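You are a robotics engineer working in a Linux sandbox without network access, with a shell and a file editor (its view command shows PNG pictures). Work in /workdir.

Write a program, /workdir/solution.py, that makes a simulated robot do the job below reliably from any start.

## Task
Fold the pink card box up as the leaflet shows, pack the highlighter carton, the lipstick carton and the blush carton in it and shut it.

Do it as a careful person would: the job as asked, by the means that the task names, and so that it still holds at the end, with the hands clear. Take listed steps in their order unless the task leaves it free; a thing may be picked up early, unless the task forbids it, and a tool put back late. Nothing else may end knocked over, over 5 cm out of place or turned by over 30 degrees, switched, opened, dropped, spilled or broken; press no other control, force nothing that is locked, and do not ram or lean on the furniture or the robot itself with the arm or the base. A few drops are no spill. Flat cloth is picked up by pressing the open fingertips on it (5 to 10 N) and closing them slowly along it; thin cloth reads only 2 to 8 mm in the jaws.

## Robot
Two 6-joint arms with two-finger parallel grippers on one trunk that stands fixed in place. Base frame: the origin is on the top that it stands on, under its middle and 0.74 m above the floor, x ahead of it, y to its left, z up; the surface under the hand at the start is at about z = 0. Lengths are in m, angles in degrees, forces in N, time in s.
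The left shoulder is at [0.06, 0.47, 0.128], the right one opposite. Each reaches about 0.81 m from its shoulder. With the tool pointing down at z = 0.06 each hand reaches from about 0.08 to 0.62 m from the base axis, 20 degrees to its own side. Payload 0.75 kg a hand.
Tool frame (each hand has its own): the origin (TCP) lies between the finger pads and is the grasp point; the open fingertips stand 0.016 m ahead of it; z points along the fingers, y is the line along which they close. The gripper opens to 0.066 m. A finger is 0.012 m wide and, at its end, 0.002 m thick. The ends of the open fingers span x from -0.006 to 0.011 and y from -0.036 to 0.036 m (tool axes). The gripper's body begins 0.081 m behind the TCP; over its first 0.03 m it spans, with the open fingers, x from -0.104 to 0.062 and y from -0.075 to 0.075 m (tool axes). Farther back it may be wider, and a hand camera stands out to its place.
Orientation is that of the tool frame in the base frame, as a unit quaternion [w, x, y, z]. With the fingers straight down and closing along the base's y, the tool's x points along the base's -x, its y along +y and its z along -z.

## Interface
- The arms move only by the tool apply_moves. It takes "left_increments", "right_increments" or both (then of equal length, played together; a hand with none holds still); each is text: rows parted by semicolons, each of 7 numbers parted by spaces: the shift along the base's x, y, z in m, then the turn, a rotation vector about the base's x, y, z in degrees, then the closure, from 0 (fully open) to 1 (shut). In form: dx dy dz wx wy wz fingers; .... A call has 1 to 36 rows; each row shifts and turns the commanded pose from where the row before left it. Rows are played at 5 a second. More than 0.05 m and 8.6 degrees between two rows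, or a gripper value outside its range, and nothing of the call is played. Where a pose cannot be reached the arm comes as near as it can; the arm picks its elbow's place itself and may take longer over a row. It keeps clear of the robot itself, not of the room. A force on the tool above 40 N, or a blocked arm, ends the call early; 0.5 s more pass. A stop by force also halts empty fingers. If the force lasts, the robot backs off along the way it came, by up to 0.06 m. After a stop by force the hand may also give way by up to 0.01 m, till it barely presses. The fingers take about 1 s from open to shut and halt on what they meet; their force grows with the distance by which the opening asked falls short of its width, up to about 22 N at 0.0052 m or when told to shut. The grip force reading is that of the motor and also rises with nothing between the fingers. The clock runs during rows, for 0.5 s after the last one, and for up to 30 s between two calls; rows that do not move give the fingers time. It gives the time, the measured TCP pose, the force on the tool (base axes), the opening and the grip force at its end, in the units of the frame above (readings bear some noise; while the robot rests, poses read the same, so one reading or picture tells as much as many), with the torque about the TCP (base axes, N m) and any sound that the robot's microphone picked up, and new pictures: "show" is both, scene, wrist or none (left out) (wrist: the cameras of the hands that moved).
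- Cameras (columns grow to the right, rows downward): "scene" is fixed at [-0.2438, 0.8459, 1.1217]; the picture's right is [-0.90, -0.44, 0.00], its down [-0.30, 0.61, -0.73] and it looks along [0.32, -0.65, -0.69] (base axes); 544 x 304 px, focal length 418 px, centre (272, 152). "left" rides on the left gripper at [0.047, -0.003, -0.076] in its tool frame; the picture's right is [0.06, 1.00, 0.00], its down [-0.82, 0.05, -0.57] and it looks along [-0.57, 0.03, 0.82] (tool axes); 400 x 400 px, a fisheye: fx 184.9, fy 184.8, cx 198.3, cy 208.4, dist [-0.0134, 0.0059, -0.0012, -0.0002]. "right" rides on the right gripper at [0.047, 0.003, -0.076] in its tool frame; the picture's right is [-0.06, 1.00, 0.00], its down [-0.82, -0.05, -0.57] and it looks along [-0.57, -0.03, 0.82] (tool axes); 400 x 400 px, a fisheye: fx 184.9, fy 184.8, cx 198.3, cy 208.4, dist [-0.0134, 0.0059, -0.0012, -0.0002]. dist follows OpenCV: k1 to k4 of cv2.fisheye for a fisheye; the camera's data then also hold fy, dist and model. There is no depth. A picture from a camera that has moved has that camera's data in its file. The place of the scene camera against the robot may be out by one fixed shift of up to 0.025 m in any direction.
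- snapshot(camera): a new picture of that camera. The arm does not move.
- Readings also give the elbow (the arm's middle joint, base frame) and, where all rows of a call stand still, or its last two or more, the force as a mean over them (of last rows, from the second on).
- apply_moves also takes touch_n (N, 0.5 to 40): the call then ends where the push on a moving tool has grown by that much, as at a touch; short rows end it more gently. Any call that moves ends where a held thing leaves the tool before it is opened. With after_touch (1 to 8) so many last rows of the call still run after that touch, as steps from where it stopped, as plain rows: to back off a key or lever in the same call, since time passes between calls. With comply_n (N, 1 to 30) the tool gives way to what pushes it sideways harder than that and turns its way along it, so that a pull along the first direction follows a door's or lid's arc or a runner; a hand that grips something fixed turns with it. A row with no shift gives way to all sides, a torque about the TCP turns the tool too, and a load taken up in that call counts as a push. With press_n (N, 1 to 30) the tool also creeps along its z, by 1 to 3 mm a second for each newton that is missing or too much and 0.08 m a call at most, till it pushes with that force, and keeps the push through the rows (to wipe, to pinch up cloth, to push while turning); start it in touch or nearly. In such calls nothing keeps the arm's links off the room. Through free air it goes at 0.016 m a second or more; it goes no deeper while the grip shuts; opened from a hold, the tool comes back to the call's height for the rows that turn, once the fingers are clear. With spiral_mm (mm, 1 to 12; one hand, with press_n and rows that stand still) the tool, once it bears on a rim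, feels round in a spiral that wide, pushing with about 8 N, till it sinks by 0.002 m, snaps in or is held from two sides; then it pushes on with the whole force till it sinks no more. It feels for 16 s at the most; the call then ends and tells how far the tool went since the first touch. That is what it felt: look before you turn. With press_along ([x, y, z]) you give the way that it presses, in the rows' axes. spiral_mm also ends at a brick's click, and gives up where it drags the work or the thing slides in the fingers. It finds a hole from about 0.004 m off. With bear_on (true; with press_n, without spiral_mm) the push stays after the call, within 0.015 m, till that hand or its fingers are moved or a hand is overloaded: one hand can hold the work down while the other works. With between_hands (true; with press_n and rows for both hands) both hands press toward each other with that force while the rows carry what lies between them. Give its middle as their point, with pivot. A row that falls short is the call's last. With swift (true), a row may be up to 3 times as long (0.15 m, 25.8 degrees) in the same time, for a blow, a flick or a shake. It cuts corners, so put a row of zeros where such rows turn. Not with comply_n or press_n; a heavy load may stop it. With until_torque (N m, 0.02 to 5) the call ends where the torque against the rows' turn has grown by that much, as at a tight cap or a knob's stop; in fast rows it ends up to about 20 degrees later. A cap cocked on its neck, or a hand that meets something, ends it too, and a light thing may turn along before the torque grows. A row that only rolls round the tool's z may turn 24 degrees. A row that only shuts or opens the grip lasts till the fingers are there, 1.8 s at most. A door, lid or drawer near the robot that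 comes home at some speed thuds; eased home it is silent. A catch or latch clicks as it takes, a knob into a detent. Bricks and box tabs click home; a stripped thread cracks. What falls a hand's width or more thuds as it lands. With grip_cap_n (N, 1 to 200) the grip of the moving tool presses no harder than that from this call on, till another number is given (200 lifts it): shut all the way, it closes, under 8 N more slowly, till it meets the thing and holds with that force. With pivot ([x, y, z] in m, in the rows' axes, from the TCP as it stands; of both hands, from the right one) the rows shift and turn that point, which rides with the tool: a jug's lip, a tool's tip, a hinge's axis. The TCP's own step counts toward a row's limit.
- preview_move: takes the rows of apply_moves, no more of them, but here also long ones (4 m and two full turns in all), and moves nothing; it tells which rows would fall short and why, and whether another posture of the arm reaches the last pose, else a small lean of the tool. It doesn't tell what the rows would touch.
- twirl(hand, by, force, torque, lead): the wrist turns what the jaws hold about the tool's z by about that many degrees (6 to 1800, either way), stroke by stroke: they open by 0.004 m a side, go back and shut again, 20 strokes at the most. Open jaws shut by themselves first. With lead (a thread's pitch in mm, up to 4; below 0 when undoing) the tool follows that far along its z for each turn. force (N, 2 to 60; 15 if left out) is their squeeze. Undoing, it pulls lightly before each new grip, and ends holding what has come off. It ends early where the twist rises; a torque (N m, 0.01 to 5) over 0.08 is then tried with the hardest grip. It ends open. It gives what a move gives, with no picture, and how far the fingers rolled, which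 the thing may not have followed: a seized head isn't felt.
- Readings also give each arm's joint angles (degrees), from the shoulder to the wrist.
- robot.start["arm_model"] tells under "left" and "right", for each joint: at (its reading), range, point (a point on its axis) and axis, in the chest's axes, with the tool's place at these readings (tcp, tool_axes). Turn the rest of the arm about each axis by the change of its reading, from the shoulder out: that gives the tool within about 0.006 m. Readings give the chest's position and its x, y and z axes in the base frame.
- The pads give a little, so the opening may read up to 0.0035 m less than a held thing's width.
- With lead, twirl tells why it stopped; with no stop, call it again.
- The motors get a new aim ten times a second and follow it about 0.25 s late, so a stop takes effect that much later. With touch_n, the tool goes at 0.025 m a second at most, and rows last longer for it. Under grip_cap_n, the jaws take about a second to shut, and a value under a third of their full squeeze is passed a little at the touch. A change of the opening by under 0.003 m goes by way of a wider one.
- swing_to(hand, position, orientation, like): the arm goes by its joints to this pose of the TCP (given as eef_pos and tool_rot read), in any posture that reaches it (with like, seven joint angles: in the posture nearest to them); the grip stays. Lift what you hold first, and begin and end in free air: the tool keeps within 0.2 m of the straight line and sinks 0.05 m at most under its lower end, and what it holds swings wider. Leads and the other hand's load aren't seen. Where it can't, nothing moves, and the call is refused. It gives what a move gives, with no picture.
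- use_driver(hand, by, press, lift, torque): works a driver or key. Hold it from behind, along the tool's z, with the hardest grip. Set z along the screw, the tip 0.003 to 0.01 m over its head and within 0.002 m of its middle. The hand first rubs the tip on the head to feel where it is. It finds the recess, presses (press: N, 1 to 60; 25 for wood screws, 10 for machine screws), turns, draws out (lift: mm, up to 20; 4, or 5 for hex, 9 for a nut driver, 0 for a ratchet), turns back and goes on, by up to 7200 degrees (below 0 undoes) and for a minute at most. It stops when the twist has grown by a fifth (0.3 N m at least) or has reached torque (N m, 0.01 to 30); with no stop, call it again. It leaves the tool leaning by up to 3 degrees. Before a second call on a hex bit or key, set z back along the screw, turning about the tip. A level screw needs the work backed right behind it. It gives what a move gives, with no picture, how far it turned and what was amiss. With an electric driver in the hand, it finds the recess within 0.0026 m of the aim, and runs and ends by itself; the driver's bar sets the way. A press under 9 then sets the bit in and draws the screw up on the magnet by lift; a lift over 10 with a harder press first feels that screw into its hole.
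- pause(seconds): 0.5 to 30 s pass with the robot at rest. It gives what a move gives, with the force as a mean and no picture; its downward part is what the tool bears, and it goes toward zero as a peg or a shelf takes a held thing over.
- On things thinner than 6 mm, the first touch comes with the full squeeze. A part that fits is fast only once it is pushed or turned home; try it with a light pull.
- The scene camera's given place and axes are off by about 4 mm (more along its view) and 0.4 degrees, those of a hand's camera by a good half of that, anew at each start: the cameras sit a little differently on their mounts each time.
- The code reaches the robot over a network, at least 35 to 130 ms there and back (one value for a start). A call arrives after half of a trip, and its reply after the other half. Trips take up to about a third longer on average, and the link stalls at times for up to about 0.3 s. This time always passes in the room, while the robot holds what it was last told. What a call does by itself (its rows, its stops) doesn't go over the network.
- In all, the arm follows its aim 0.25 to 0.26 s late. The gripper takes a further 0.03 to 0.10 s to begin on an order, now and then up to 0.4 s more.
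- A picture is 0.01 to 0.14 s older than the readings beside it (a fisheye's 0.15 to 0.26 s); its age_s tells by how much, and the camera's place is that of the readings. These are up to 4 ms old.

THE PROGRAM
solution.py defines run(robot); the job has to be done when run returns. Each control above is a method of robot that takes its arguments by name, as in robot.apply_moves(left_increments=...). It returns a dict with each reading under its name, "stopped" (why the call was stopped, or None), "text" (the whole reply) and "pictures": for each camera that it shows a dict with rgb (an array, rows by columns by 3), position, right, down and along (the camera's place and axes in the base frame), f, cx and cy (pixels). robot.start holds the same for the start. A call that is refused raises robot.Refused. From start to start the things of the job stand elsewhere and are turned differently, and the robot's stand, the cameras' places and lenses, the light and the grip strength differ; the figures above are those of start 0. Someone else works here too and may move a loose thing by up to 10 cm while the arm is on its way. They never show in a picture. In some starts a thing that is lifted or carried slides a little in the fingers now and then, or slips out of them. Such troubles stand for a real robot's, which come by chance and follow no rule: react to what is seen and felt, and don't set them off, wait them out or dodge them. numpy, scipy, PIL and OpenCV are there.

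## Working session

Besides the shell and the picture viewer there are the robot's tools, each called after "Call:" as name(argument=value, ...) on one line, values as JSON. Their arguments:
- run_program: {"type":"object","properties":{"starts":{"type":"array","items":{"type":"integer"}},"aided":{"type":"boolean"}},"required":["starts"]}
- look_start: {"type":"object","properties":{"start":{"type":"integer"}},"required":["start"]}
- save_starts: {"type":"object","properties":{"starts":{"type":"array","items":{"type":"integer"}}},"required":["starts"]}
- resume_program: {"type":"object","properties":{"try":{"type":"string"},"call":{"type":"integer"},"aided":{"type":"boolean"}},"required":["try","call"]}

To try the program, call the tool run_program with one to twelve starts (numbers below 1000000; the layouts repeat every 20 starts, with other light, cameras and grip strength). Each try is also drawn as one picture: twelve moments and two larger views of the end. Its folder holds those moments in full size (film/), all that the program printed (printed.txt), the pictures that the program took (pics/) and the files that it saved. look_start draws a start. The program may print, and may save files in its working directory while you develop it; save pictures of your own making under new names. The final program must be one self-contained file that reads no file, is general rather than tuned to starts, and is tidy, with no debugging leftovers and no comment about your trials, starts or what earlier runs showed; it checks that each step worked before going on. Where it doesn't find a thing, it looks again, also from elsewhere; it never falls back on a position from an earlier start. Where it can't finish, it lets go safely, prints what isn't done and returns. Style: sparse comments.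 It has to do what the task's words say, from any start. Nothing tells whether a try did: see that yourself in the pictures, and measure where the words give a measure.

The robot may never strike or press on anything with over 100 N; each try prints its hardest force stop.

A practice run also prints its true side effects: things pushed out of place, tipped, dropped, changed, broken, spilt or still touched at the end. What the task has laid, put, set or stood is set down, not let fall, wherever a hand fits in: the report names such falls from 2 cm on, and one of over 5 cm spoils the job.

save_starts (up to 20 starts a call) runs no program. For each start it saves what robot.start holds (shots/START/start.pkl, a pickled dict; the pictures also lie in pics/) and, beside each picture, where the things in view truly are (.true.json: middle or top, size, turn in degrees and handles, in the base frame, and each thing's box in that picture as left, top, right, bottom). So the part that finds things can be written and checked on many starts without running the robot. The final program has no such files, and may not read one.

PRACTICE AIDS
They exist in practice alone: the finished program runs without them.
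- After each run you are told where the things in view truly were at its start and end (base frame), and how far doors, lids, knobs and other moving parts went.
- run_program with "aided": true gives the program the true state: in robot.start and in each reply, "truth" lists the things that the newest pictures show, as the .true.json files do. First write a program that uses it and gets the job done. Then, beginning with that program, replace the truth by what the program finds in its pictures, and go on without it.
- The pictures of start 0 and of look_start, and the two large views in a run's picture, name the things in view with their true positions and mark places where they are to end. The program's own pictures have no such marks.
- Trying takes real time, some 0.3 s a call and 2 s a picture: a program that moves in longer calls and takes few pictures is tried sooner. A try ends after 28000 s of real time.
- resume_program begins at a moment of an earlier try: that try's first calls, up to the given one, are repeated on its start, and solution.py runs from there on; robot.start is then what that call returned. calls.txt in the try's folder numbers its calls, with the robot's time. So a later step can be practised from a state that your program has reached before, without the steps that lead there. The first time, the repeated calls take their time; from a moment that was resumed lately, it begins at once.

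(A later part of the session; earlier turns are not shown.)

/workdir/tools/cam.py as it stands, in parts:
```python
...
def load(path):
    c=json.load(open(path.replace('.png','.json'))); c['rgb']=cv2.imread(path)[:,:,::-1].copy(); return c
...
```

Call:
run_program(starts=[0], aided=true)

```text
start 0: the program ran to its end; ended at 39 s after 18 calls; force stops 0; side effects: none; picture: runs/002_start0/film.png
truly, at the start (base frame, m): pink card box middle [0.155, -0.057, 0.001], turned -113.0 degrees; highlighter carton middle [0.01, -0.301, 0.017], turned -92.0 degrees; pink card box inside top [0.157, -0.058, 0.003], turned -113.0 degrees; lipstick carton middle [0.097, -0.313, 0.019], turned -103.0 degrees; blush carton middle [0.184, -0.324, 0.017], turned -106.0 degrees; white wash cloth middle [0.305, -0.492, 0.019], its own corners [[0.378, -0.444, 0.003], [0.371, -0.555, 0.003], [0.236, -0.451, 0.003], [0.378, -0.417, 0.013]], 36% lying open; pink card box right lid wing middle [0.282, -0.227, 0.001], turned to 0.0 degrees (shut 90.0, open 0.0); lilac tray middle [0.44, -0.755, 0.018], turned -90.0 degrees; narrow work board middle [0.097, -0.313, 0.004], turned -98.0 degrees; white tray middle [0.125, -0.712, 0.018], turned -90.0 degrees; pink card box right back ear middle [0.194, -0.201, 0.001], turned to 0.0 degrees (shut 90.0, open 0.0); pink card box lid flap middle [0.397, -0.16, 0.001], turned to 0.0 degrees (shut 90.0, open 0.0); pink card box lid middle [0.32, -0.127, 0.001], turned to -0.0 degrees (shut 90.0, open 0.0)
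truly, at the end (base frame, m): pink card box middle [0.155, -0.057, 0.001], turned -113.0 degrees; highlighter carton middle [0.01, -0.301, 0.017], turned -92.0 degrees; pink card box inside top [0.157, -0.058, 0.003], turned -113.0 degrees; lipstick carton middle [0.097, -0.313, 0.019], turned -103.0 degrees; blush carton middle [0.184, -0.324, 0.017], turned -106.0 degrees; pink card box left front ear middle [0.116, 0.087, 0.001], turned to -0.0 degrees (shut 90.0, open 0.0); white wash cloth middle [0.305, -0.492, 0.019], its own corners [[0.378, -0.444, 0.003], [0.371, -0.555, 0.003], [0.236, -0.451, 0.003], [0.378, -0.417, 0.013]], 36% lying open; pink card box left side middle [0.201, 0.051, 0.001], turned to -0.0 degrees (shut 90.0, open 0.0); pink card box inner wall middle [0.017, 0.001, 0.001], turned to -0.0 degrees (shut 90.0, open 0.0); pink card box wall top middle [0.044, -0.01, 0.001], turned to -0.0 degrees (shut 90.0, open 0.0); pink card box front wall middle [0.07, -0.021, 0.001], turned to -0.0 degrees (shut 90.0, open 0.0); pink card box right lid wing middle [0.282, -0.227, 0.001], turned to 0.0 degrees (shut 90.0, open 0.0); pink card box left back ear middle [0.285, 0.015, 0.001], turned to 0.0 degrees (shut 90.0, open 0.0); lilac tray middle [0.44, -0.755, 0.018], turned -90.0 degrees; narrow work board middle [0.097, -0.313, 0.004], turned -98.0 degrees; white tray middle [0.125, -0.712, 0.018], turned -90.0 degrees
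truly, parts that move: pink card box right lid wing turns from 90 (shut) to 0 (open) degrees: 0 at the start, 0 to 0 on the way, 0 at the end; pink card box right back ear turns from 90 (shut) to 0 (open) degrees: 0 at the start, 0 to 0 on the way, 0 at the end; pink card box lid flap turns from 90 (shut) to 0 (open) degrees: 0 at the start, 0 to 0 on the way, 0 at the end; pink card box lid turns from 90 (shut) to 0 (open) degrees: -0 at the start, -0 to -0 on the way, -0 at the end; pink card box left side turns from 90 (shut) to 0 (open) degrees: -0 at the start, -0 to -0 on the way, -0 at the end; pink card box left back ear turns from 90 (shut) to 0 (open) degrees: 0 at the start, 0 to 0 on the way, 0 at the end; pink card box left front ear turns from 90 (shut) to 0 (open) degrees: -0 at the start, -0 to -0 on the way, -0 at the end; pink card box left lid wing turns from 90 (shut) to 0 (open) degrees: 0 at the start, 0 to 0 on the way, 0 at the end
ipstick carton', 'centre': [0.097, -0.313, 0.019], 'size': [0.08, 0.024, 0.022], 'yaw': -103.0, 'tilt': 0, 'foot_top_z': [0.008, 0.03]}, {'name': 'blush carton', 'centre': [0.184, -0.324, 0.017], 'size': [0.05, 0.05, 0.018], 'yaw': -106.0, 'tilt': 0, 'foot_top_z': [0.008, 0.026]}, {'name': 'pink card box left front ear', 'centre': [0.116, 0.087, 0.001], 'handles': [[0.091, 0.086, 0.001]], 'moves': 'turns', 'axis': [0.39, 0.92, 0.0], 'pivot': [0.144, 0.076, 0.001], 'now': -0.0, 'shut_open': [90.0, 0.0]}, {'name': 'white wash cloth', 'centre': [0.305, -0.492, 0.019], 'corners': [[0.206, -0.516, 0.021], [0.371, -0.555, 0.003], [0.378, -0.417, 0.013], [0.194, -0.448, 0.016]], 'top_z': 0.082, 'own_corners': [[0.378, -0.444, 0.003], [0.371, -0.555, 0.003], [0.236, -0.451, 0.003], [0.378, -0.417, 0.013]], 'lies_open': 0.36},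 {'name': 'pink card box left side', 'centre': [0.201, 0.051, 0.001], 'moves': 'turns', 'axis': [0.92, -0.39, 0.0], 'pivot': [0.191, 0.027, 0.001], 'now': -0.0, 'shut_open': [90.0, 0.0]}, {'name': 'pink card box inner wall', 'centre': [0.017, 0.001, 0.001], 'handles': [[0.001, 0.008, 0.001]], 'moves': 'turns', 'axis': [0.39, 0.92, 0.0], 'pivot': [0.041, -0.009, 0.001], 'now': -0.0, 'shut_open': [90.0, 0.0]}, {'name': 'pink card box wall top', 'centre': [0.044, -0.01, 0.001], 'moves': 'turns', 'axis': [0.39, 0.92, 0.0], 'pivot': [0.047, -0.011, 0.001], 'now': -0.0, 'shut_open': [90.0, 0.0]}, {'name': 'pink card box front wall', 'centre': [0.07, -0.021, 0.001], 'moves': 'turns', 'axis': [0.39, 0.92, 0.0], 'pivot': [0.095, -0.032, 0.001], 'now': -0.0, 'shut_open': [90.0, 0.0]}, {'name': 'pink card box right lid wing', 'centre': [0.282, -0.227, 0.001], 'handles': [[0.287, -0.248, 0.001]], 'moves': 'turns', 'axis': [-0.92, 0.39, 0.0], 'pivot': [0.287, -0.208, 0.001], 'now': 0.0, 'shut_open': [90.0, 0.0]}, {'name': 'pink card box left back ear', 'centre': [0.285, 0.015, 0.001], 'handles': [[0.301, -0.003, 0.001]], 'moves': 'turns', 'axis': [-0.39, -0.92, 0.0], 'pivot': [0.259, 0.027, 0.001], 'now': 0.0, 'shut_open': [90.0, 0.0]}, {'name': 'lilac tray', 'centre': [0.44, -0.755, 0.018], 'size': [0.19, 0.19, 0.035], 'yaw': -90.0, 'tilt': 0, 'foot_top_z': [0.0, 0.035]}, {'name': 'narrow work board', 'centre': [0.097, -0.313, 0.004], 'size': [0.14, 0.28, 0.008], 'yaw': -98.0, 'tilt': 0, 'foot_top_z': [0.0, 0.008]}, {'name': 'white tray', 'centre': [0.125, -0.712, 0.018], 'size': [0.125, 0.32, 0.035], 'yaw': -90.0, 'tilt': 0, 'foot_top_z': [0.0, 0.035]}]
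```

```bash
cd /workdir; ls runs runs/002_start0 runs/002_start0/*/; cut -c1-400 runs/002_start0/printed.txt | head -70; cat runs/002_start0/calls.txt | cut -c1-200
```

```text
runs:
002_start0

runs/002_start0:
calls.txt
film
film.png
log.pkl
pics
printed.txt
solution.py

runs/002_start0/film/:
00_0s.png
01_3s.png
02_6s.png
03_13s.png
04_20s.png
05_26s.png
06_31s.png
07_33s.png
08_35s.png
09_36s.png
10_39s.png
11_39s.png

runs/002_start0/pics/:
000_left.json
000_left.png
000_right.json
000_right.png
000_scene.json
000_scene.png
001_left.json
001_left.png
001_scene.json
001_scene.png
002_left.json
002_left.png
002_scene.json
002_scene.png
003_left.json
003_left.png
004_left.json
004_left.png
005_left.json
005_left.png
006_left.json
006_left.png
008_left.json
008_left.png
009_left.json
009_left.png
010_left.json
010_left.png
012_left.json
012_left.png
013_left.json
013_left.png
014_left.json
014_left.png
014_scene.json
014_scene.png
015_left.json
015_left.png
015_scene.json
015_scene.png
016_left.json
016_left.png
016_scene.json
016_scene.png
017_left.json
017_left.png
017_scene.json
017_scene.png
018_left.json
018_left.png
018_scene.json
018_scene.png
019_left.json
019_left.png
019_scene.json
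019_scene.png
020_left.json
020_left.png
020_scene.json
020_scene.png
['Refused', 'start']
left [0.3 0.2 0.2] err [-0.0009  0.0021 -0.0004] [ 0.7897 -0.0359  0.1393] [-1.7, 2.1, -0.8] None 3.0
time: 3.0
left_eef_pos: [0.2991, 0.2021, 0.1996]
left_tool_rot: [0.174, 0.0, 0.985, 0.007]
left_contact_force: [-1.7, 2.1, -0.8]
left_mean force: [-2.41, 2.83, -1.18]
left_torque: [0.11, 0.12, 0.07]
left_opening: 0.066
left_gripper_force: 0.1
left_joint angles: [57.8, -6.8, 0.0, 105.6, -18.3, 71.8, 62.0]
left_elbow: [0.0721, 0.45, 0.4328]
right_eef_pos: [0.3482, -0.4831, 0.2511]
right_tool_rot: [-0.006, 0.0, 1.0, 0.0]
right_contact_force: [0.2, -0.4, 0.1]
right_mean force: [-0.1, -0.26, 0.44]
right_torque: [0.05, -0.07, -0.01]
right_opening: 0.066
right_gripper_force: 0.0
right_joint angles: [-2.6, -12.9, 0.0, 99.6, 0.0, 94.0, -2.6]
right_elbow: [0.0511, -0.47, 0.4339]
left joints allow a turn about the tool's z of: [230.0, -110.0]
chest position: [0.0, -0.0001, 0.128]
chest axes: [[1.0, 0.0, 0.0], [0.0, 1.0, 0.0], [0.0, 0.0, 1.0]]
dict_keys(['stopped', 'text', 'time', 'left_eef_pos', 'left_tool_rot', 'left_contact_force', 'left_mean force', 'left_torque', 'left_opening', 'left_gripper_force', 'left_joint angles', 'left_elbow', 'right_eef_pos', 'right_tool_rot', 'right_contact_force', 'right_mean force', 'right_torque', 'right_opening', 'right_gripper_force', 'right_joint angles', 'right_elbow', "left joints allow a turn abo
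[{'name': 'pink card box', 'centre': [0.155, -0.057, 0.001], 'size': [0.182, 0.131, 0.002], 'yaw': -113.0, 'tilt': 0, 'foot_top_z': [0.0, 0.003]}, {'name': 'highlighter carton', 'centre': [0.01, -0.301, 0.017], 'size': [0.056, 0.056, 0.018], 'yaw': -92.0, 'tilt': 0, 'foot_top_z': [0.008, 0.026]}, {'name': 'pink card box inside', 'top': [0.157, -0.058, 0.003], 'size': [0.156, 0.096], 'yaw': -113.0}
left [0.38 0.   0.2 ] err [ 0.0009 -0.0006 -0.0034] [ 0.81   -0.3944  0.0264] [-5.0, 10.6, -4.3] None 5.6
left [0.487 0.13  0.27 ] err [ 0.0035 -0.0013 -0.0155] [1.4887 1.0397 0.1109] [-0.6, 0.6, -3.4] None 8.0
left [0.5  0.   0.27] err [-0.0102  0.1004 -0.0029] [ 0.3753 -0.0355 -0.0698] [-2.0, 1.8, -1.1] None 9.1
left [ 0.511 -0.11   0.27 ] err [-0.0212  0.2107 -0.0029] [0.3654 0.0787 0.0409] [-0.8, 1.6, 0.0] None 9.9
left [0.437 0.13  0.19 ] err [-0.0215  0.2114 -0.0054] [0.4064 0.5482 0.0438] [6.0, -2.7, 1.1] None 12.9
left [0.45 0.   0.19] err [-0.0237  0.2139 -0.0033] [ 0.1505 -0.0158 -0.1094] [-3.8, 3.9, -3.1] None 15.0
left [ 0.461 -0.11   0.19 ] err [-0.0236  0.2123 -0.0033] [ 0.3951 -0.0372 -0.1822] [-4.8, 5.8, -2.7] None 16.8
left [0.397 0.13  0.11 ] err [-0.0235  0.2123 -0.0035] [0.3965 0.4357 0.0455] [4.9, -2.1, 0.5] None 19.6
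left [0.41 0.   0.11] err [-0.0244  0.2159 -0.0022] [ 0.1208 -0.1265  0.0047] [-3.4, 2.6, -0.1] None 21.6
left [ 0.421 -0.11   0.11 ] err [-0.0233  0.2158 -0.0032] [ 0.3654 -0.1479 -0.068 ] [-3.5, 6.2, -1.3] None 23.5
left [ 0.33 -0.1   0.15] err [-0.0222  0.2131 -0.0012] [ 0.3981 -0.6263 -0.3231] [-5.7, 4.7, -2.2] None 25.9
left [ 0.22 -0.1   0.12] err [-0.0209  0.2133 -0.0059] [0.7651 0.5552 0.2274] [2.2, -6.4, 0.6] None 29.3
left [ 0.15 -0.05  0.12] err [-0.0208  0.2132 -0.0017] [ 0.456   0.3652 -0.0219] [1.1, -5.7, -0.6] None 30.9
left [0.15 0.05 0.08] err [-0.022   0.2132  0.0013] [ 0.0737  0.0878 -0.0219] [0.8, -4.7, 1.4] None 32.8
left [0.25 0.05 0.08] err [-0.0252  0.2155  0.0007] [-0.116   0.3965 -0.1834] [-2.4, 3.0, -0.6] None 34.6
left [ 0.33 -0.02  0.08] err [-0.0245  0.2151 -0.001 ] [-0.3514  0.2948 -0.0956] [-2.8, 3.9, -0.8] None 36.4
left [0.1  0.1  0.05] err [-0.0211  0.2126  0.003 ] [-0.572   0.0313  0.1395] [0.6, -4.6, -1.4] None 39.2
time: 39.2
left_eef_pos: [0.0789, 0.3126, 0.053]
left_tool_rot: [0.003, 0.642, 0.767, -0.004]
left_contact_force: [0.6, -4.6, -1.4]
left_mean force: [0.78, -4.02, -0.62]
left_torque: [-0.17, 0.02, 0.02]
left_opening: 0.066
left_gripper_force: 0.1
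left_joint angles: [83.1, -28.9, 0.0, 152.7, 0.1, 55.7, 3.1]
left_elbow: [0.049, 0.5621, 0.4191]
right_eef_pos: [0.3479, -0.4828, 0.2509]
right_tool_rot: [-0.007, -0.001, 1.0, -0.001]
right_contact_force: [-0.3, -0.6, -0.1]
right_mean force: [-0.03, -0.08, -0.12]
right_torque: [0.04, -0.03, 0.0]
right_opening: 0.066
right_gripper_force: 0.0
right_joint angles: [-2.4, -12.8, 0.0, 99.6, -0.1, 94.1, -2.6]
right_elbow: [0.0511, -0.47, 0.4339]
left joints allow a turn about the tool's z of: [40.0, -50.0]
chest position: [0.0, -0.0001, 0.128]
chest axes: [[1.0, 0.0, 0.0], [0.0, 1.0, 0.0], [0.0, 0.0, 1.0]]
[{'name': 'pink card box', 'centre': [0.155, -0.057, 0.001], 'size': [0.182, 0.131, 0.002], 'yaw': -113.0, 'tilt': 0, 'foot_top_z': [0.0, 0.003]}, {'name': 'highlighter carton', 'centre': [0.01, -0.301, 0.017], 'size': [0.056, 0.056, 0.018], 'yaw': -92.0, 'tilt': 0, 'foot_top_z': [0.008, 0.026]}, {'name': 'pink card box inside', 'top': [0.157, -0.058, 0.003], 'size': [0.156, 0.096], 'yaw': -113.0}
1 3.0 s apply_moves
2 5.6 s apply_moves
3 8.0 s apply_moves
4 9.1 s apply_moves
5 9.9 s apply_moves
6 12.9 s apply_moves
7 15.0 s apply_moves
8 16.8 s apply_moves
9 19.6 s apply_moves
10 21.6 s apply_moves
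11 23.5 s apply_moves
12 25.9 s apply_moves
13 29.3 s apply_moves
14 30.9 s apply_moves
15 32.8 s apply_moves
16 34.6 s apply_moves
17 36.4 s apply_moves
18 39.2 s apply_moves
```

View /workdir/runs/002_start0/film.png

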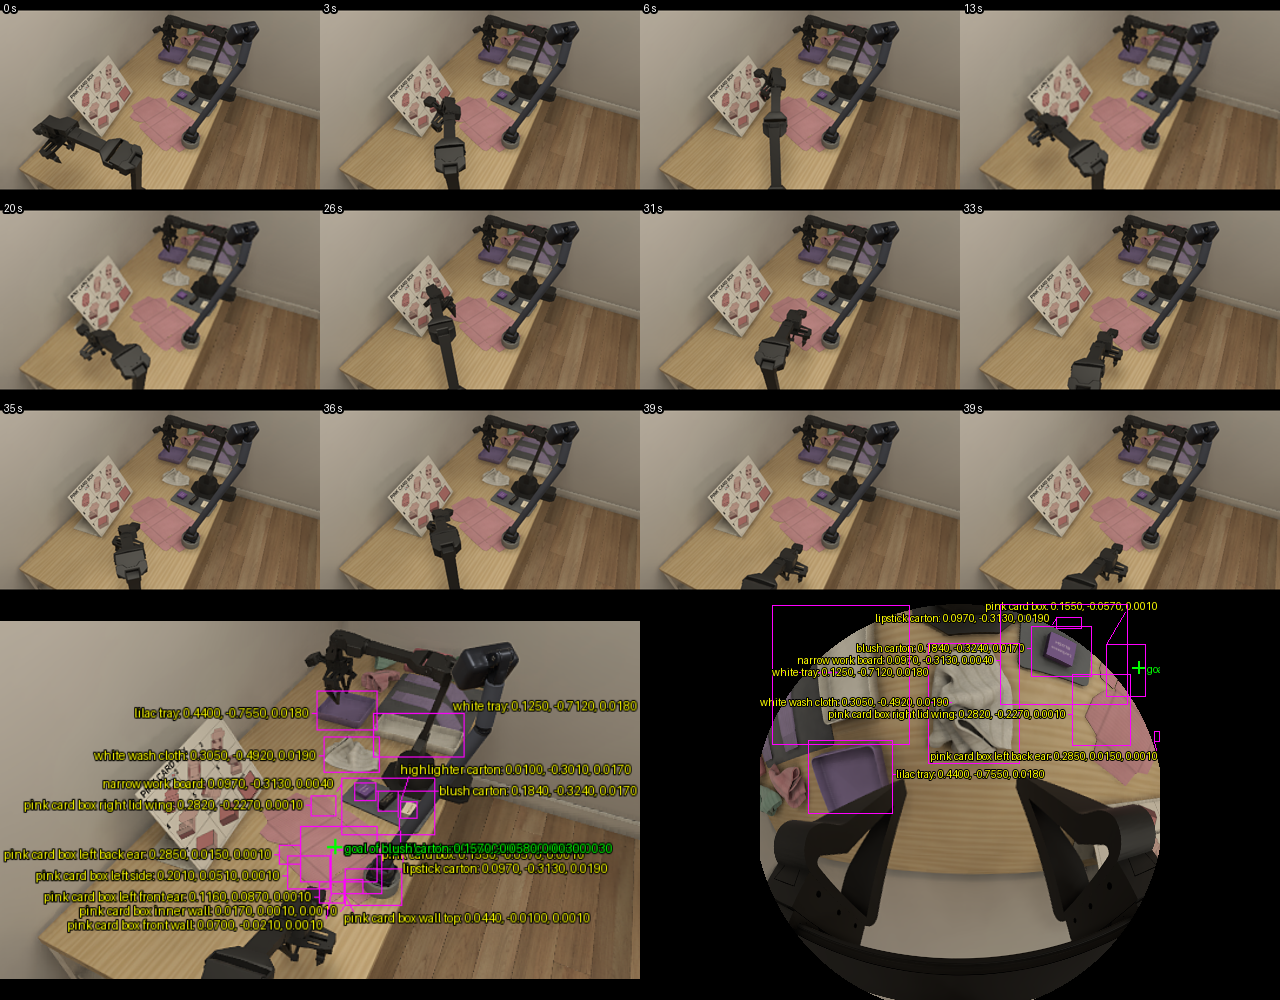

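```bash
cd /workdir && python3 -c "
import pickle
L=pickle.load(open('runs/002_start0/log.pkl','rb'))
for i in (2,3,4): print([l for l in L[i]['text'].split('\n') if not l.startswith(('right','chest'))],L[i]['stopped'],list(L[i].keys())[-6:])
import cv2,numpy as np
ims=[cv2.resize(cv2.imread(f'runs/002_start0/pics/{i:03d}_left.png'),None,fx=2,fy=2,interpolation=cv2.INTER_CUBIC) for i in (2,3,4,9)]
cv2.imwrite('v/a.png',np.vstack([np.hstack(ims[:2]),np.hstack(ims[2:])]))
print(cv2.imread('runs/002_start0/film/00_0s.png').shape)
"
```

```text
['time: 8.0', 'left_eef_pos: [0.4905, 0.1287, 0.2545]', 'left_tool_rot: [0.163, 0.087, 0.983, -0.003]', 'left_contact_force: [-0.6, 0.6, -3.4]', 'left_mean force: [0.14, 0.02, -2.42]', 'left_torque: [-0.08, -0.14, 0.04]', 'left_opening: 0.066', 'left_gripper_force: 0.0', 'left_joint angles: [42.4, 32.5, 0.0, 39.1, -11.0, 93.0, 30.2]', 'left_elbow: [0.2158, 0.327, 0.3491]', "left joints allow a turn about the tool's z of: [200.0, -140.0]"] None ['right_elbow', "left joints allow a turn about the tool's z of", 'chest position', 'chest axes', 'truth', 'pictures']
['time: 9.1', 'left_eef_pos: [0.4898, 0.1004, 0.2671]', 'left_tool_rot: [0.173, 0.087, 0.981, -0.012]', 'left_contact_force: [-2.0, 1.8, -1.1]', 'left_torque: [-0.13, -0.09, 0.0]', 'left_opening: 0.066', 'left_gripper_force: 0.0', 'left_joint angles: [44.7, 45.2, 0.0, 13.2, -11.8, 104.9, 29.8]', 'left_elbow: [0.2409, 0.291, 0.2969]', 'left hand out of reach, approached as far as the arm can: row 2 (row 2: the arm is stretched; short by 0.025 m and 0.0 degrees)', "left joints allow a turn about the tool's z of: [200.0, -140.0]"] None ['right_elbow', "left joints allow a turn about the tool's z of", 'chest position', 'chest axes', 'truth', 'pictures']
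['time: 9.9', 'left_eef_pos: [0.4898, 0.1007, 0.2671]', 'left_tool_rot: [0.172, 0.086, 0.981, -0.012]', 'left_contact_force: [-0.8, 1.6, 0.0]', 'left_torque: [-0.11, -0.08, -0.01]', 'left_opening: 0.066', 'left_gripper_force: 0.1', 'left_joint angles: [44.7, 45.4, 0.0, 12.7, -11.9, 105.2, 29.8]', 'left_elbow: [0.2421, 0.29, 0.2962]', 'left hand out of reach, approached as far as the arm can: row 1 (row 1: the arm is stretched; short by 0.027 m and 0.0 degrees)', "left joints allow a turn about the tool's z of: [200.0, -140.0]"] None ['right_elbow', "left joints allow a turn about the tool's z of", 'chest position', 'chest axes', 'truth', 'pictures']
(400, 640, 3)
```

View /workdir/v/a.png

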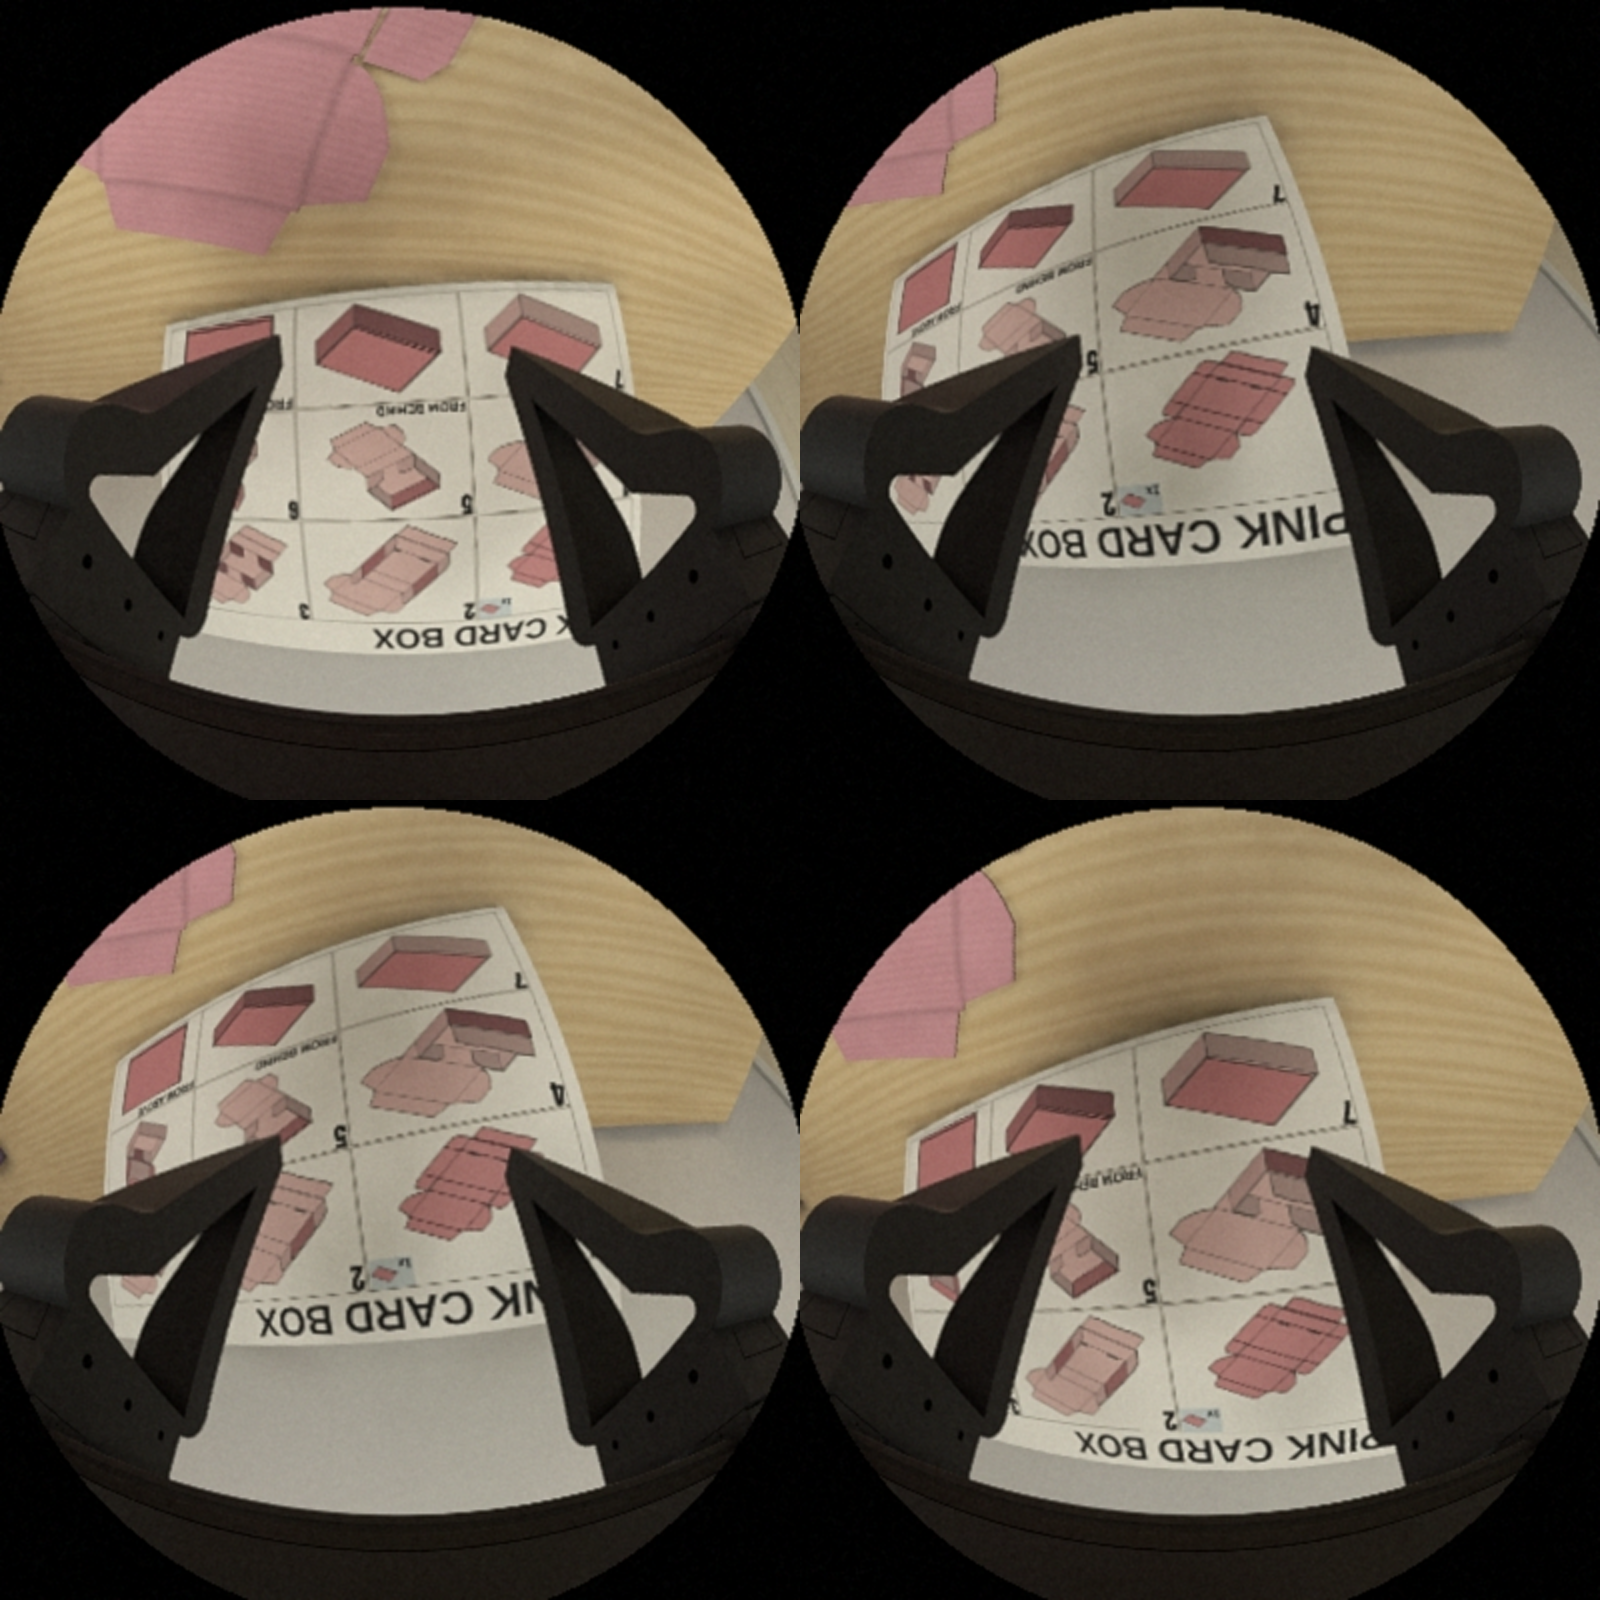

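```bash
cd /workdir && mkdir -p src exp && cat > src/base0.py <<'EOF'
import numpy as np, cv2, pickle, time
from scipy.spatial.transform import Rotation as Rot
np.set_printoptions(precision=4, suppress=True, linewidth=200)
HANDS=('left','right')
SIGN={'left':1.0,'right':-1.0}
DOWN=np.diag([-1.,1,-1])
def rz(a): return Rot.from_euler('z',a,degrees=True).as_matrix()
def ry(a): return Rot.from_euler('y',a,degrees=True).as_matrix()
def rx(a): return Rot.from_euler('x',a,degrees=True).as_matrix()
def unit(v): v=np.asarray(v,float); return v/np.linalg.norm(v)
def rotvec(R): return Rot.from_matrix(R).as_rotvec(degrees=True)
def rot(w): return Rot.from_rotvec(w,degrees=True).as_matrix()
def pose(r,h): return np.array(r[h+'_eef_pos']),Rot.from_quat(r[h+'_tool_rot'],scalar_first=True).as_matrix()
LINK=np.array([[0,0,1.],[0,1,0],[-1,0,0]])
def fk(h,q):
    s=-SIGN[h]; A=rz(s*q[0]); B=A@ry(q[1]); C=B@ry(q[2]-90); D=C@rx(s*q[3])@ry(q[4])@rx(s*q[5])
    return np.array([0.06,-s*0.47,0.128])+B@[0.05955,0,0.3]+C@[0.3,0,0]+D@[0.1997,0,0],D@LINK
LIM=np.array([[-175,175],[-104,70],[2,178],[-175,175],[-105,126],[-175,175.]])
def ik(h,p,R):
    s=-SIGN[h]; w=np.asarray(p)-0.1997*R[:,2]-[0.06,-s*0.47,0.128]
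    az=np.degrees(np.arctan2(w[1],w[0])); r=np.hypot(w[0],w[1]); d=np.hypot(r,w[2]); a=np.hypot(0.05955,0.3); b=0.3
    if d>a+b-1e-4: return None
    up=np.degrees(np.arctan2(w[2],r)+np.arccos((a*a+d*d-b*b)/(2*a*d)))
    q2=np.degrees(np.arctan2(0.3,0.05955))-up
    fore=up-180+np.degrees(np.arccos((a*a+b*b-d*d)/(2*a*b)))
    M=(rz(az)@ry(-fore)).T@R@LINK.T
    e=Rot.from_matrix(M).as_euler('XYX',degrees=True)
    return np.array([s*az,q2,90-fore-q2,s*e[0],e[1],s*e[2]])
def joints(r,h): return np.delete(np.array(r[h+'_joint angles']),2)
def frame(z,x):
    z=unit(z); x=unit(np.asarray(x,float)-z*np.dot(x,z)); return np.column_stack([x,np.cross(z,x),z])
class Rig:
    def __init__(s,robot):
        s.robot=robot; s.r=robot.start; s.cmd={h:pose(s.r,h)+(0.0 if s.r[h+'_opening']>0.06 else 1.0,) for h in HANDS}; s.log=[]; s.n=0
    def rows(s,h,wps,step,turn):
        p0,R0,g0=s.cmd[h]; out=[]
        for wp in wps:
            p,R,g=wp[:3]
            p=p0 if p is None else np.array(p,float); R=R0 if R is None else R; g=g0 if g is None else g
            w=rotvec(R@R0.T); n=wp[3] if len(wp)>3 else int(max(1,np.ceil(np.linalg.norm(p-p0)/step),np.ceil(np.linalg.norm(w)/turn)))
            for i in range(1,n+1): out.append((p0+(p-p0)*i/n,rot(w*i/n)@R0,g0+(g-g0)*i/n))
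            p0,R0,g0=p,R,g
        return out
    def play(s,step=0.03,turn=7,rest=2,tag='',**kw):
        P={h:s.rows(h,kw.pop(h),step,turn) for h in HANDS if h in kw}
        n=max(map(len,P.values()))+rest
        for h in P:
            P[h]+= [P[h][-1]]*(n-len(P[h]))
            for p,R,g in P[h]:
                q=ik(h,p,R)
                if q is None or (q<LIM[:,0]).any() or (q>LIM[:,1]).any(): print('UNREACH',h,p,q); return None
        show=kw.pop('show',None)
        for a in range(0,n,36):
            k=dict(kw)
            for h in P:
                t=[]
                for p,R,g in P[h][a:a+36]:
                    t.append(' '.join('%.6f'%v for v in np.r_[p-s.cmd[h][0],rotvec(R@s.cmd[h][1].T),np.clip(g,0,1)])); s.cmd[h]=(p,R,g)
                k[h+'_increments']=';'.join(t)
            if show and a+36>=n: k['show']=show
            s.r=s.robot.apply_moves(**k); s.n+=1
            s.note(tag,list(P))
            if s.r['stopped']: break
        return s.r
    def note(s,tag,hs):
        r=s.r; s.log.append(dict(r,cmd=dict(s.cmd),tag=tag,n=s.n))
        msg='#%d %s t=%.1f'%(s.n,tag,r['time'])
        for h in hs:
            p,R=pose(r,h); msg+=' | %s p%s e%s w%s F%s o%.1f'%(h[0],(p*1000).round(1),((p-s.cmd[h][0])*1000).round(1),rotvec(R@s.cmd[h][1].T).round(1),r.get(h+'_mean force',r[h+'_contact_force']),r[h+'_opening']*1000)
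        extra=[l for l in r['text'].split('\n') if not l.startswith(('left_','right_','chest','time','left joints','right joints'))]
        print(msg,r['stopped'] or '',extra or '')
        if r.get('pictures') and 'truth' in r: s.truth(r)
    def truth(s,r):
        o=[]
        for t in r.get('truth',[]):
            if t['name']=='pink card box': o.insert(0,'box %s yaw %s tilt %s'%(t['centre'],t['yaw'],t['tilt']))
            elif 'now' in t and abs(t['now'])>0.5: o.append('%s=%.0f'%(t['name'][14:],t['now']))
        print('     T',', '.join(o))
    def snap(s,cam,tag=''):
        r=s.robot.snapshot(camera=cam); s.n+=1; s.log.append({**s.r,**r,'cmd':dict(s.cmd),'tag':tag,'n':s.n}); s.truth(r); return r
    def save(s): pickle.dump(s.log,open('log.pkl','wb'))
def truebox(r):
    T={t['name']:t for t in r['truth']}; b=T['pink card box']; return np.r_[b['centre'][:2],0],b['yaw']+90
def run(robot):
    rig=Rig(robot); rig.note('start',HANDS)
    try: main(rig)
    finally: rig.save(); print('.'*10+'\n'*1500)
EOF
cat > exp/e2.py <<'EOF'
CAM=np.array([0.047,0,-0.076]); CR=ry(-35)
def lookpose(eye,target,down):
    # tool pose with the camera at eye; target appears 22 deg above the picture's centre
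    C=frame(np.array(target)-eye,-np.array(down,float)); R=C@ry(13); return np.array(eye)-R@CAM,R
def main(rig):
    c,yaw=truebox(rig.r); B=rz(yaw)
    A=np.array([0.4486,0.2025,0]);u=unit([0.0444,-0.4188,0]);back=np.array([-u[1],u[0],0]);up=back*0.5+[0,0,0.866];nrm=np.cross(u,up)
    print(nrm)
    for h,cols in(('left',(0.075,0.21)),('right',(0.345,0.21))):
        s=SIGN[h]
        rig.play(**{h:[([0.3,0.25*s,0.2],rz(-30*s)@DOWN,0)]})
        for a in cols:
            for b in (0.225,0.135,0.05):
                t=A+u*a+up*b; eye=t+nrm*0.125+[0,0.02*s,0.02]
                p,R=lookpose(eye,t,up)
                rig.play(**{h:[(p,R,0)]},show='wrist',tag='leaf')
        rig.play(**{h:[([0.3,0.2*s,0.2],rz(-50*s)@DOWN,0)]})
        for bx,by,z,az in((0.05,0,0.2,70),(0.2,0.0,0.1,60),(0.2,0.08,0.03,60),(0.26,0.05,0.03,30),(0.1,0.11,0.03,70),(0,0.03,0.1,80),(-0.09,0.11,0.03,80),(-0.07,0.04,0.03,110)):
            rig.play(**{h:[(c+B@[bx,by*s,z],rz(-az*s)@DOWN,0)]},show='wrist',tag='blank')
        rig.play(**{h:[([0.3,0.25*s,0.2],rz(-50*s)@DOWN,0)]})
    # right gripper seen by the left camera
    pr=np.array([0.25,-0.02,0.15])
    for g,x in((1,[0,0,-1]),(0,[0,0,-1]),(0,[1,0,0]),(1,[1,0,0])):
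        Rr=frame([0,1,-0.3],x)
        t=pr-Rr[:,2]*0.05; eye=t+unit([0,0.3,1])*0.2; p,R=lookpose(eye,t,[0,-1,0])
        rig.play(left=[(p,R,0)])
        rig.play(right=[(pr,Rr,g)],rest=5); rig.snap('left','grip'); rig.snap('scene','grip')
EOF
cat src/base0.py exp/e2.py > solution.py; cat > tools/dry.py <<'EOF'
import sys,pickle,json,numpy as np
sys.path.insert(0,'/workdir')
import solution as S
from scipy.spatial.transform import Rotation as Rot
class Fake:
    def __init__(s,i):
        s.start=pickle.load(open(f'/workdir/shots/{i}/start.pkl','rb')); s.start['truth']=json.load(open(f'/workdir/shots/{i}/pics/000_scene.true.json'))['things']; s.r=dict(s.start); s.r['pictures']={}
    def apply_moves(s,**k):
        s.r=dict(s.r)
        for h in('left','right'):
            if h+'_increments' in k:
                p,R=S.pose(s.r,h)
                for row in k[h+'_increments'].split(';'):
                    v=np.array(row.split(),float); p=p+v[:3]; R=S.rot(v[3:6])@R
                s.r[h+'_eef_pos']=p; s.r[h+'_tool_rot']=Rot.from_matrix(R).as_quat(scalar_first=True); s.r[h+'_contact_force']=S.ik(h,p,R).round(0)
        return s.r
    def snapshot(s,camera): return s.r
    def pause(s,seconds): return s.r
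import os; os.chdir('/tmp')
S.run(Fake(int(sys.argv[1])))
EOF
python3 tools/dry.py 0 | grep -v '^$' | sed 's/ e\[.*w\[[^]]*\]//' | cut -c1-150
```

```text
#0 start t=0.0 | l p[396.1 470.7 246.2] F[0.4, 0.2, -0.2] o66.0  
     T box [0.155, -0.057, 0.001] yaw -113.0 tilt 0
[-0.8612 -0.0913  0.5   ]
#1  t=0.0 | l p[300. 250. 200.] F[ 43.  -6. 102.   0.  84.  13.] o66.0  
#2 leaf t=0.0 | l p[545.3 144.3 248.7] F[ 41.  24.  62. -24.  62.  46.] o66.0  
#3 leaf t=0.0 | l p[500.5 139.6 170.7] F[ 45.  19.  84. -32.  49.  61.] o66.0  
#4 leaf t=0.0 | l p[458.3 135.1  97.1] F[ 50.  19.  99. -44.  40.  79.] o66.0  
UNREACH left [0.5468 0.0257 0.2297] None
#5 leaf t=0.0 | l p[514.8   5.3 170.7] F[ 54.  47.  37. -30.  70.  58.] o66.0  
#6 leaf t=0.0 | l p[472.5   0.8  97.1] F[ 58.  42.  60. -37.  57.  73.] o66.0  
#7  t=0.0 | l p[300. 200. 200.] F[48.  1. 95.  0. 85. -2.] o66.0  
UNREACH left [ 0.201  -0.0765  0.2   ] None
UNREACH left [ 0.3293 -0.0514  0.125 ] None
UNREACH left [ 0.3704 -0.0615  0.03  ] None
UNREACH left [ 0.3876 -0.0404  0.0692] None
#8 blank t=0.0 | l p[290.    5.2  30. ] F[64. 39. 70.  0. 72. -6.] o66.0  
#9 blank t=0.0 | l p[166.7 -29.4 100. ] F[78. 33. 66.  0. 81. -2.] o66.0  
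#10 blank t=0.0 | l p[115.1  79.4  30. ] F[ 82.  17. 107.   0.  56.   2.] o66.0  
#11 blank t=0.0 | l p[106.2   7.2  30. ] F[ 84.  29.  88.   0.  64. -26.] o66.0  
#12  t=0.0 | l p[300. 250. 200.] F[ 43.  -6. 102.   0.  84.  -7.] o66.0  
#13  t=0.0 | r p[ 300. -250.  200.] F[ 43.  -6. 102.  -0.  84.  13.] o66.0  
#14 leaf t=0.0 | r p[ 571.6 -138.7  250.2] F[ 37.  26.  58. -14.  58.  29.] o66.0  
#15 leaf t=0.0 | r p[ 526.9 -143.5  172.3] F[ 40.  19.  84. -22.  40.  40.] o66.0  
#16 leaf t=0.0 | r p[ 484.6 -148.    98.7] F[ 43.  18. 101. -36.  28.  59.] o66.0  
UNREACH right [ 0.5574 -0.0045  0.2502] None
#17 leaf t=0.0 | r p[512.6  -9.2 172.3] F[ 52.  39.  52. -26.  57.  48.] o66.0  
#18 leaf t=0.0 | r p[470.4 -13.7  98.7] F[ 55.  35.  73. -35.  44.  63.] o66.0  
#19  t=0.0 | r p[ 300. -200.  200.] F[48.  1. 95. -0. 85. -2.] o66.0  
#20 blank t=0.0 | r p[201.  -76.5 200. ] F[70. 11. 80. -0. 88.  0.] o66.0  
#21 blank t=0.0 | r p[ 339.1 -135.1  100. ] F[ 50.  18.  90.  -0.  72. -10.] o66.0  
#22 blank t=0.0 | r p[ 307.8 -208.8   30. ] F[ 47.  12. 115.  -0.  53. -13.] o66.0  
#23 blank t=0.0 | r p[ 374.8 -204.6   30. ] F[ 40.  20. 102.  -0.  58.  10.] o66.0  
#24 blank t=0.0 | r p[ 204.1 -197.3   30. ] F[ 62.   4. 126.  -0.  50.  -8.] o66.0  
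#25 blank t=0.0 | r p[143.3 -84.6 100. ] F[ 78.  11. 101.  -0.  68.  -2.] o66.0  
#26 blank t=0.0 | r p[  29.2 -123.1   30. ] F[ 95.  10. 118.  -0.  52.  15.] o66.0  
#27 blank t=0.0 | r p[ 74.9 -66.5  30. ] F[ 88.  19. 104.  -0.  57. -22.] o66.0  
#28  t=0.0 | r p[ 300. -250.  200.] F[ 43.  -6. 102.  -0.  84.  -7.] o66.0  
UNREACH left [ 0.2591 -0.0055  0.268 ] None
#29  t=0.0 | r p[250. -20. 150.] F[  54.    9.  125.  120.   41. -139.] o66.0  
     T box [0.155, -0.057, 0.001] yaw -113.0 tilt 0
     T box [0.155, -0.057, 0.001] yaw -113.0 tilt 0
UNREACH left [ 0.2591 -0.0055  0.268 ] None
#32  t=0.0 | r p[250. -20. 150.] F[  54.    9.  125.  120.   41. -139.] o66.0  
     T box [0.155, -0.057, 0.001] yaw -113.0 tilt 0
     T box [0.155, -0.057, 0.001] yaw -113.0 tilt 0
UNREACH left [ 0.2591 -0.0055  0.268 ] None
UNREACH right [ 0.25 -0.02  0.15] [ 53.7072   8.8059 125.0791 120.056   40.9216 179.1002]
     T box [0.155, -0.057, 0.001] yaw -113.0 tilt 0
     T box [0.155, -0.057, 0.001] yaw -113.0 tilt 0
UNREACH left [ 0.2591 -0.0055  0.268 ] None
UNREACH right [ 0.25 -0.02  0.15] [ 53.7072   8.8059 125.0791 120.056   40.9216 179.1002]
     T box [0.155, -0.057, 0.001] yaw -113.0 tilt 0
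     T box [0.155, -0.057, 0.001] yaw -113.0 tilt 0
..........
```

```bash
cd /workdir && python3 - <<'EOF'
s=open('exp/e2.py').read()
s=s.replace("rig.play(**{h:[(c+B@[bx,by*s,z],rz(-az*s)@DOWN,0)]}","rig.play(**{h:[(c+B@[bx,by*s,z],rz(-az*s)@ry(-30 if h=='left' and bx>0.01 else -5)@DOWN,0)]}")
s=s.replace("pr=np.array([0.25,-0.02,0.15])","pr=np.array([0.22,0.05,0.10])")
s=s.replace("((1,[0,0,-1]),(0,[0,0,-1]),(0,[1,0,0]),(1,[1,0,0]))","((1,[0,0,-1]),(0,[0,0,-1]),(0,[-1,0,0]),(1,[-1,0,0]))").replace("[0,1,-0.3],x","[0,1,-0.7],x").replace("unit([0,0.3,1])*0.2; p,R=lookpose(eye,t,[0,-1,0])","unit([0,0.7,1])*0.19; p,R=lookpose(eye,t,[0,-1,0])")
open('exp/e2.py','w').write(s)
EOF
cat src/base0.py exp/e2.py > solution.py; python3 tools/dry.py 0 | grep -v '^$' | sed 's/ e\[.*w\[[^]]*\]//' | cut -c1-150 | tail -42 | grep -v ' T '
```

```text
#9 blank t=0.0 | l p[ 339.1 -135.2  100. ] F[66. 50. 41. -4. 59.  7.] o66.0  
#10 blank t=0.0 | l p[370.4 -61.5  30. ] F[60. 40. 73.  0. 37. -1.] o66.0  
#11 blank t=0.0 | l p[ 413.9 -112.6   30. ] F[ 63.  64.  26. -18.  65.  37.] o66.0  
#12 blank t=0.0 | l p[290.    5.2  30. ] F[ 62.  24. 102.   9.  25. -15.] o66.0  
#13 blank t=0.0 | l p[166.7 -29.4 100. ] F[78. 29. 72.  0. 73. -2.] o66.0  
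#14 blank t=0.0 | l p[115.1  79.4  30. ] F[ 82.  15. 111.  -0.  49.   2.] o66.0  
#15 blank t=0.0 | l p[106.2   7.2  30. ] F[ 83.  26.  92.   3.  57. -28.] o66.0  
#16  t=0.0 | l p[300. 250. 200.] F[ 43.  -6. 102.  -0.  84.  -7.] o66.0  
#17  t=0.0 | r p[ 300. -250.  200.] F[ 43.  -6. 102.  -0.  84.  13.] o66.0  
#18 leaf t=0.0 | r p[ 571.6 -138.7  250.2] F[ 37.  26.  58. -14.  58.  29.] o66.0  
#19 leaf t=0.0 | r p[ 526.9 -143.5  172.3] F[ 40.  19.  84. -22.  40.  40.] o66.0  
#20 leaf t=0.0 | r p[ 484.6 -148.    98.7] F[ 43.  18. 101. -36.  28.  59.] o66.0  
UNREACH right [ 0.5574 -0.0045  0.2502] None
#21 leaf t=0.0 | r p[512.6  -9.2 172.3] F[ 52.  39.  52. -26.  57.  48.] o66.0  
#22 leaf t=0.0 | r p[470.4 -13.7  98.7] F[ 55.  35.  73. -35.  44.  63.] o66.0  
#23  t=0.0 | r p[ 300. -200.  200.] F[48.  1. 95. -0. 85. -2.] o66.0  
#24 blank t=0.0 | r p[201.  -76.5 200. ] F[70.  8. 85. -0. 82.  0.] o66.0  
#25 blank t=0.0 | r p[ 339.1 -135.1  100. ] F[ 50.  15.  95.   1.  65. -11.] o66.0  
#26 blank t=0.0 | r p[ 307.8 -208.8   30. ] F[ 46.   9. 119.   2.  47. -15.] o66.0  
#27 blank t=0.0 | r p[ 374.8 -204.6   30. ] F[ 41.  17. 107.  -1.  51.  11.] o66.0  
#28 blank t=0.0 | r p[ 204.1 -197.3   30. ] F[ 62.   1. 130.   1.  44.  -9.] o66.0  
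#29 blank t=0.0 | r p[143.3 -84.6 100. ] F[ 78.   8. 105.   0.  62.  -2.] o66.0  
#30 blank t=0.0 | r p[  29.2 -123.1   30. ] F[ 96.   8. 121.  -2.  46.  17.] o66.0  
#31 blank t=0.0 | r p[ 74.9 -66.5  30. ] F[ 87.  16. 108.   3.  51. -25.] o66.0  
#32  t=0.0 | r p[ 300. -250.  200.] F[ 43.  -6. 102.  -0.  84.  -7.] o66.0  
#33  t=0.0 | l p[220.   46.  231.5] F[ 65.   5.  86.  10.  69. -26.] o66.0  
#34  t=0.0 | r p[220.  50. 100.] F[  66.   18.  109.   88.   20. -102.] o66.0  
#37  t=0.0 | l p[220.   46.  231.5] F[ 65.   5.  86.  10.  69. -26.] o66.0  
#38  t=0.0 | r p[220.  50. 100.] F[  66.   18.  109.   88.   20. -102.] o66.0  
#41  t=0.0 | l p[220.   46.  231.5] F[ 65.   5.  86.  10.  69. -26.] o66.0  
#42  t=0.0 | r p[220.  50. 100.] F[ 66.  18. 109.  88.  20. -12.] o66.0  
#45  t=0.0 | l p[220.   46.  231.5] F[ 65.   5.  86.  10.  69. -26.] o66.0  
#46  t=0.0 | r p[220.  50. 100.] F[ 66.  18. 109.  88.  20. -12.] o66.0  
..........
```

```bash
cd /workdir && python3 - <<'EOF'
s=open('exp/e2.py').read()
s=s[:s.index("    # right gripper")]+'''    pr=np.array([0.2,-0.05,0.05])
    t=pr+[0,0,0.05]; eye=t+unit([0,1,0.35])*0.2; p,R=lookpose(eye,t,[0,0,1])
    rig.play(left=[([0.2,0.15,0.2],rz(-80)@ry(-30)@DOWN,0),(p,R,0)])
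    for g,az in ((1,90),(0,90),(0,0),(0,-90),(0,45),(1,180)):
        rig.play(right=[(pr,rz(az)@DOWN,g)],rest=5); rig.snap('left','grip')
'''
open('exp/e2.py','w').write(s)
EOF
cat src/base0.py exp/e2.py > solution.py; python3 tools/dry.py 0 | grep -v '^$' | sed 's/ e\[.*w\[[^]]*\]//' | cut -c1-150 | tail -14 | grep -v ' T '
```

```text
#33  t=0.0 | l p[200.   49.4 165.2] F[ 61.  -5. 127.  82.  25. -98.] o66.0  
#34  t=0.0 | r p[200. -50.  50.] F[ 72.  23.  93.  -0.  64. -18.] o66.0  
#36  t=0.0 | r p[200. -50.  50.] F[ 72.  23.  93.  -0.  64. -18.] o66.0  
#38  t=0.0 | r p[200. -50.  50.] F[72. 23. 93. -0. 64. 72.] o66.0  
#40  t=0.0 | r p[200. -50.  50.] F[ 72.  23.  93.   0.  64. 162.] o66.0  
#42  t=0.0 | r p[200. -50.  50.] F[72. 23. 93. -0. 64. 27.] o66.0  
#44  t=0.0 | r p[200. -50.  50.] F[  72.   23.   93.    0.   64. -108.] o66.0  
..........
```

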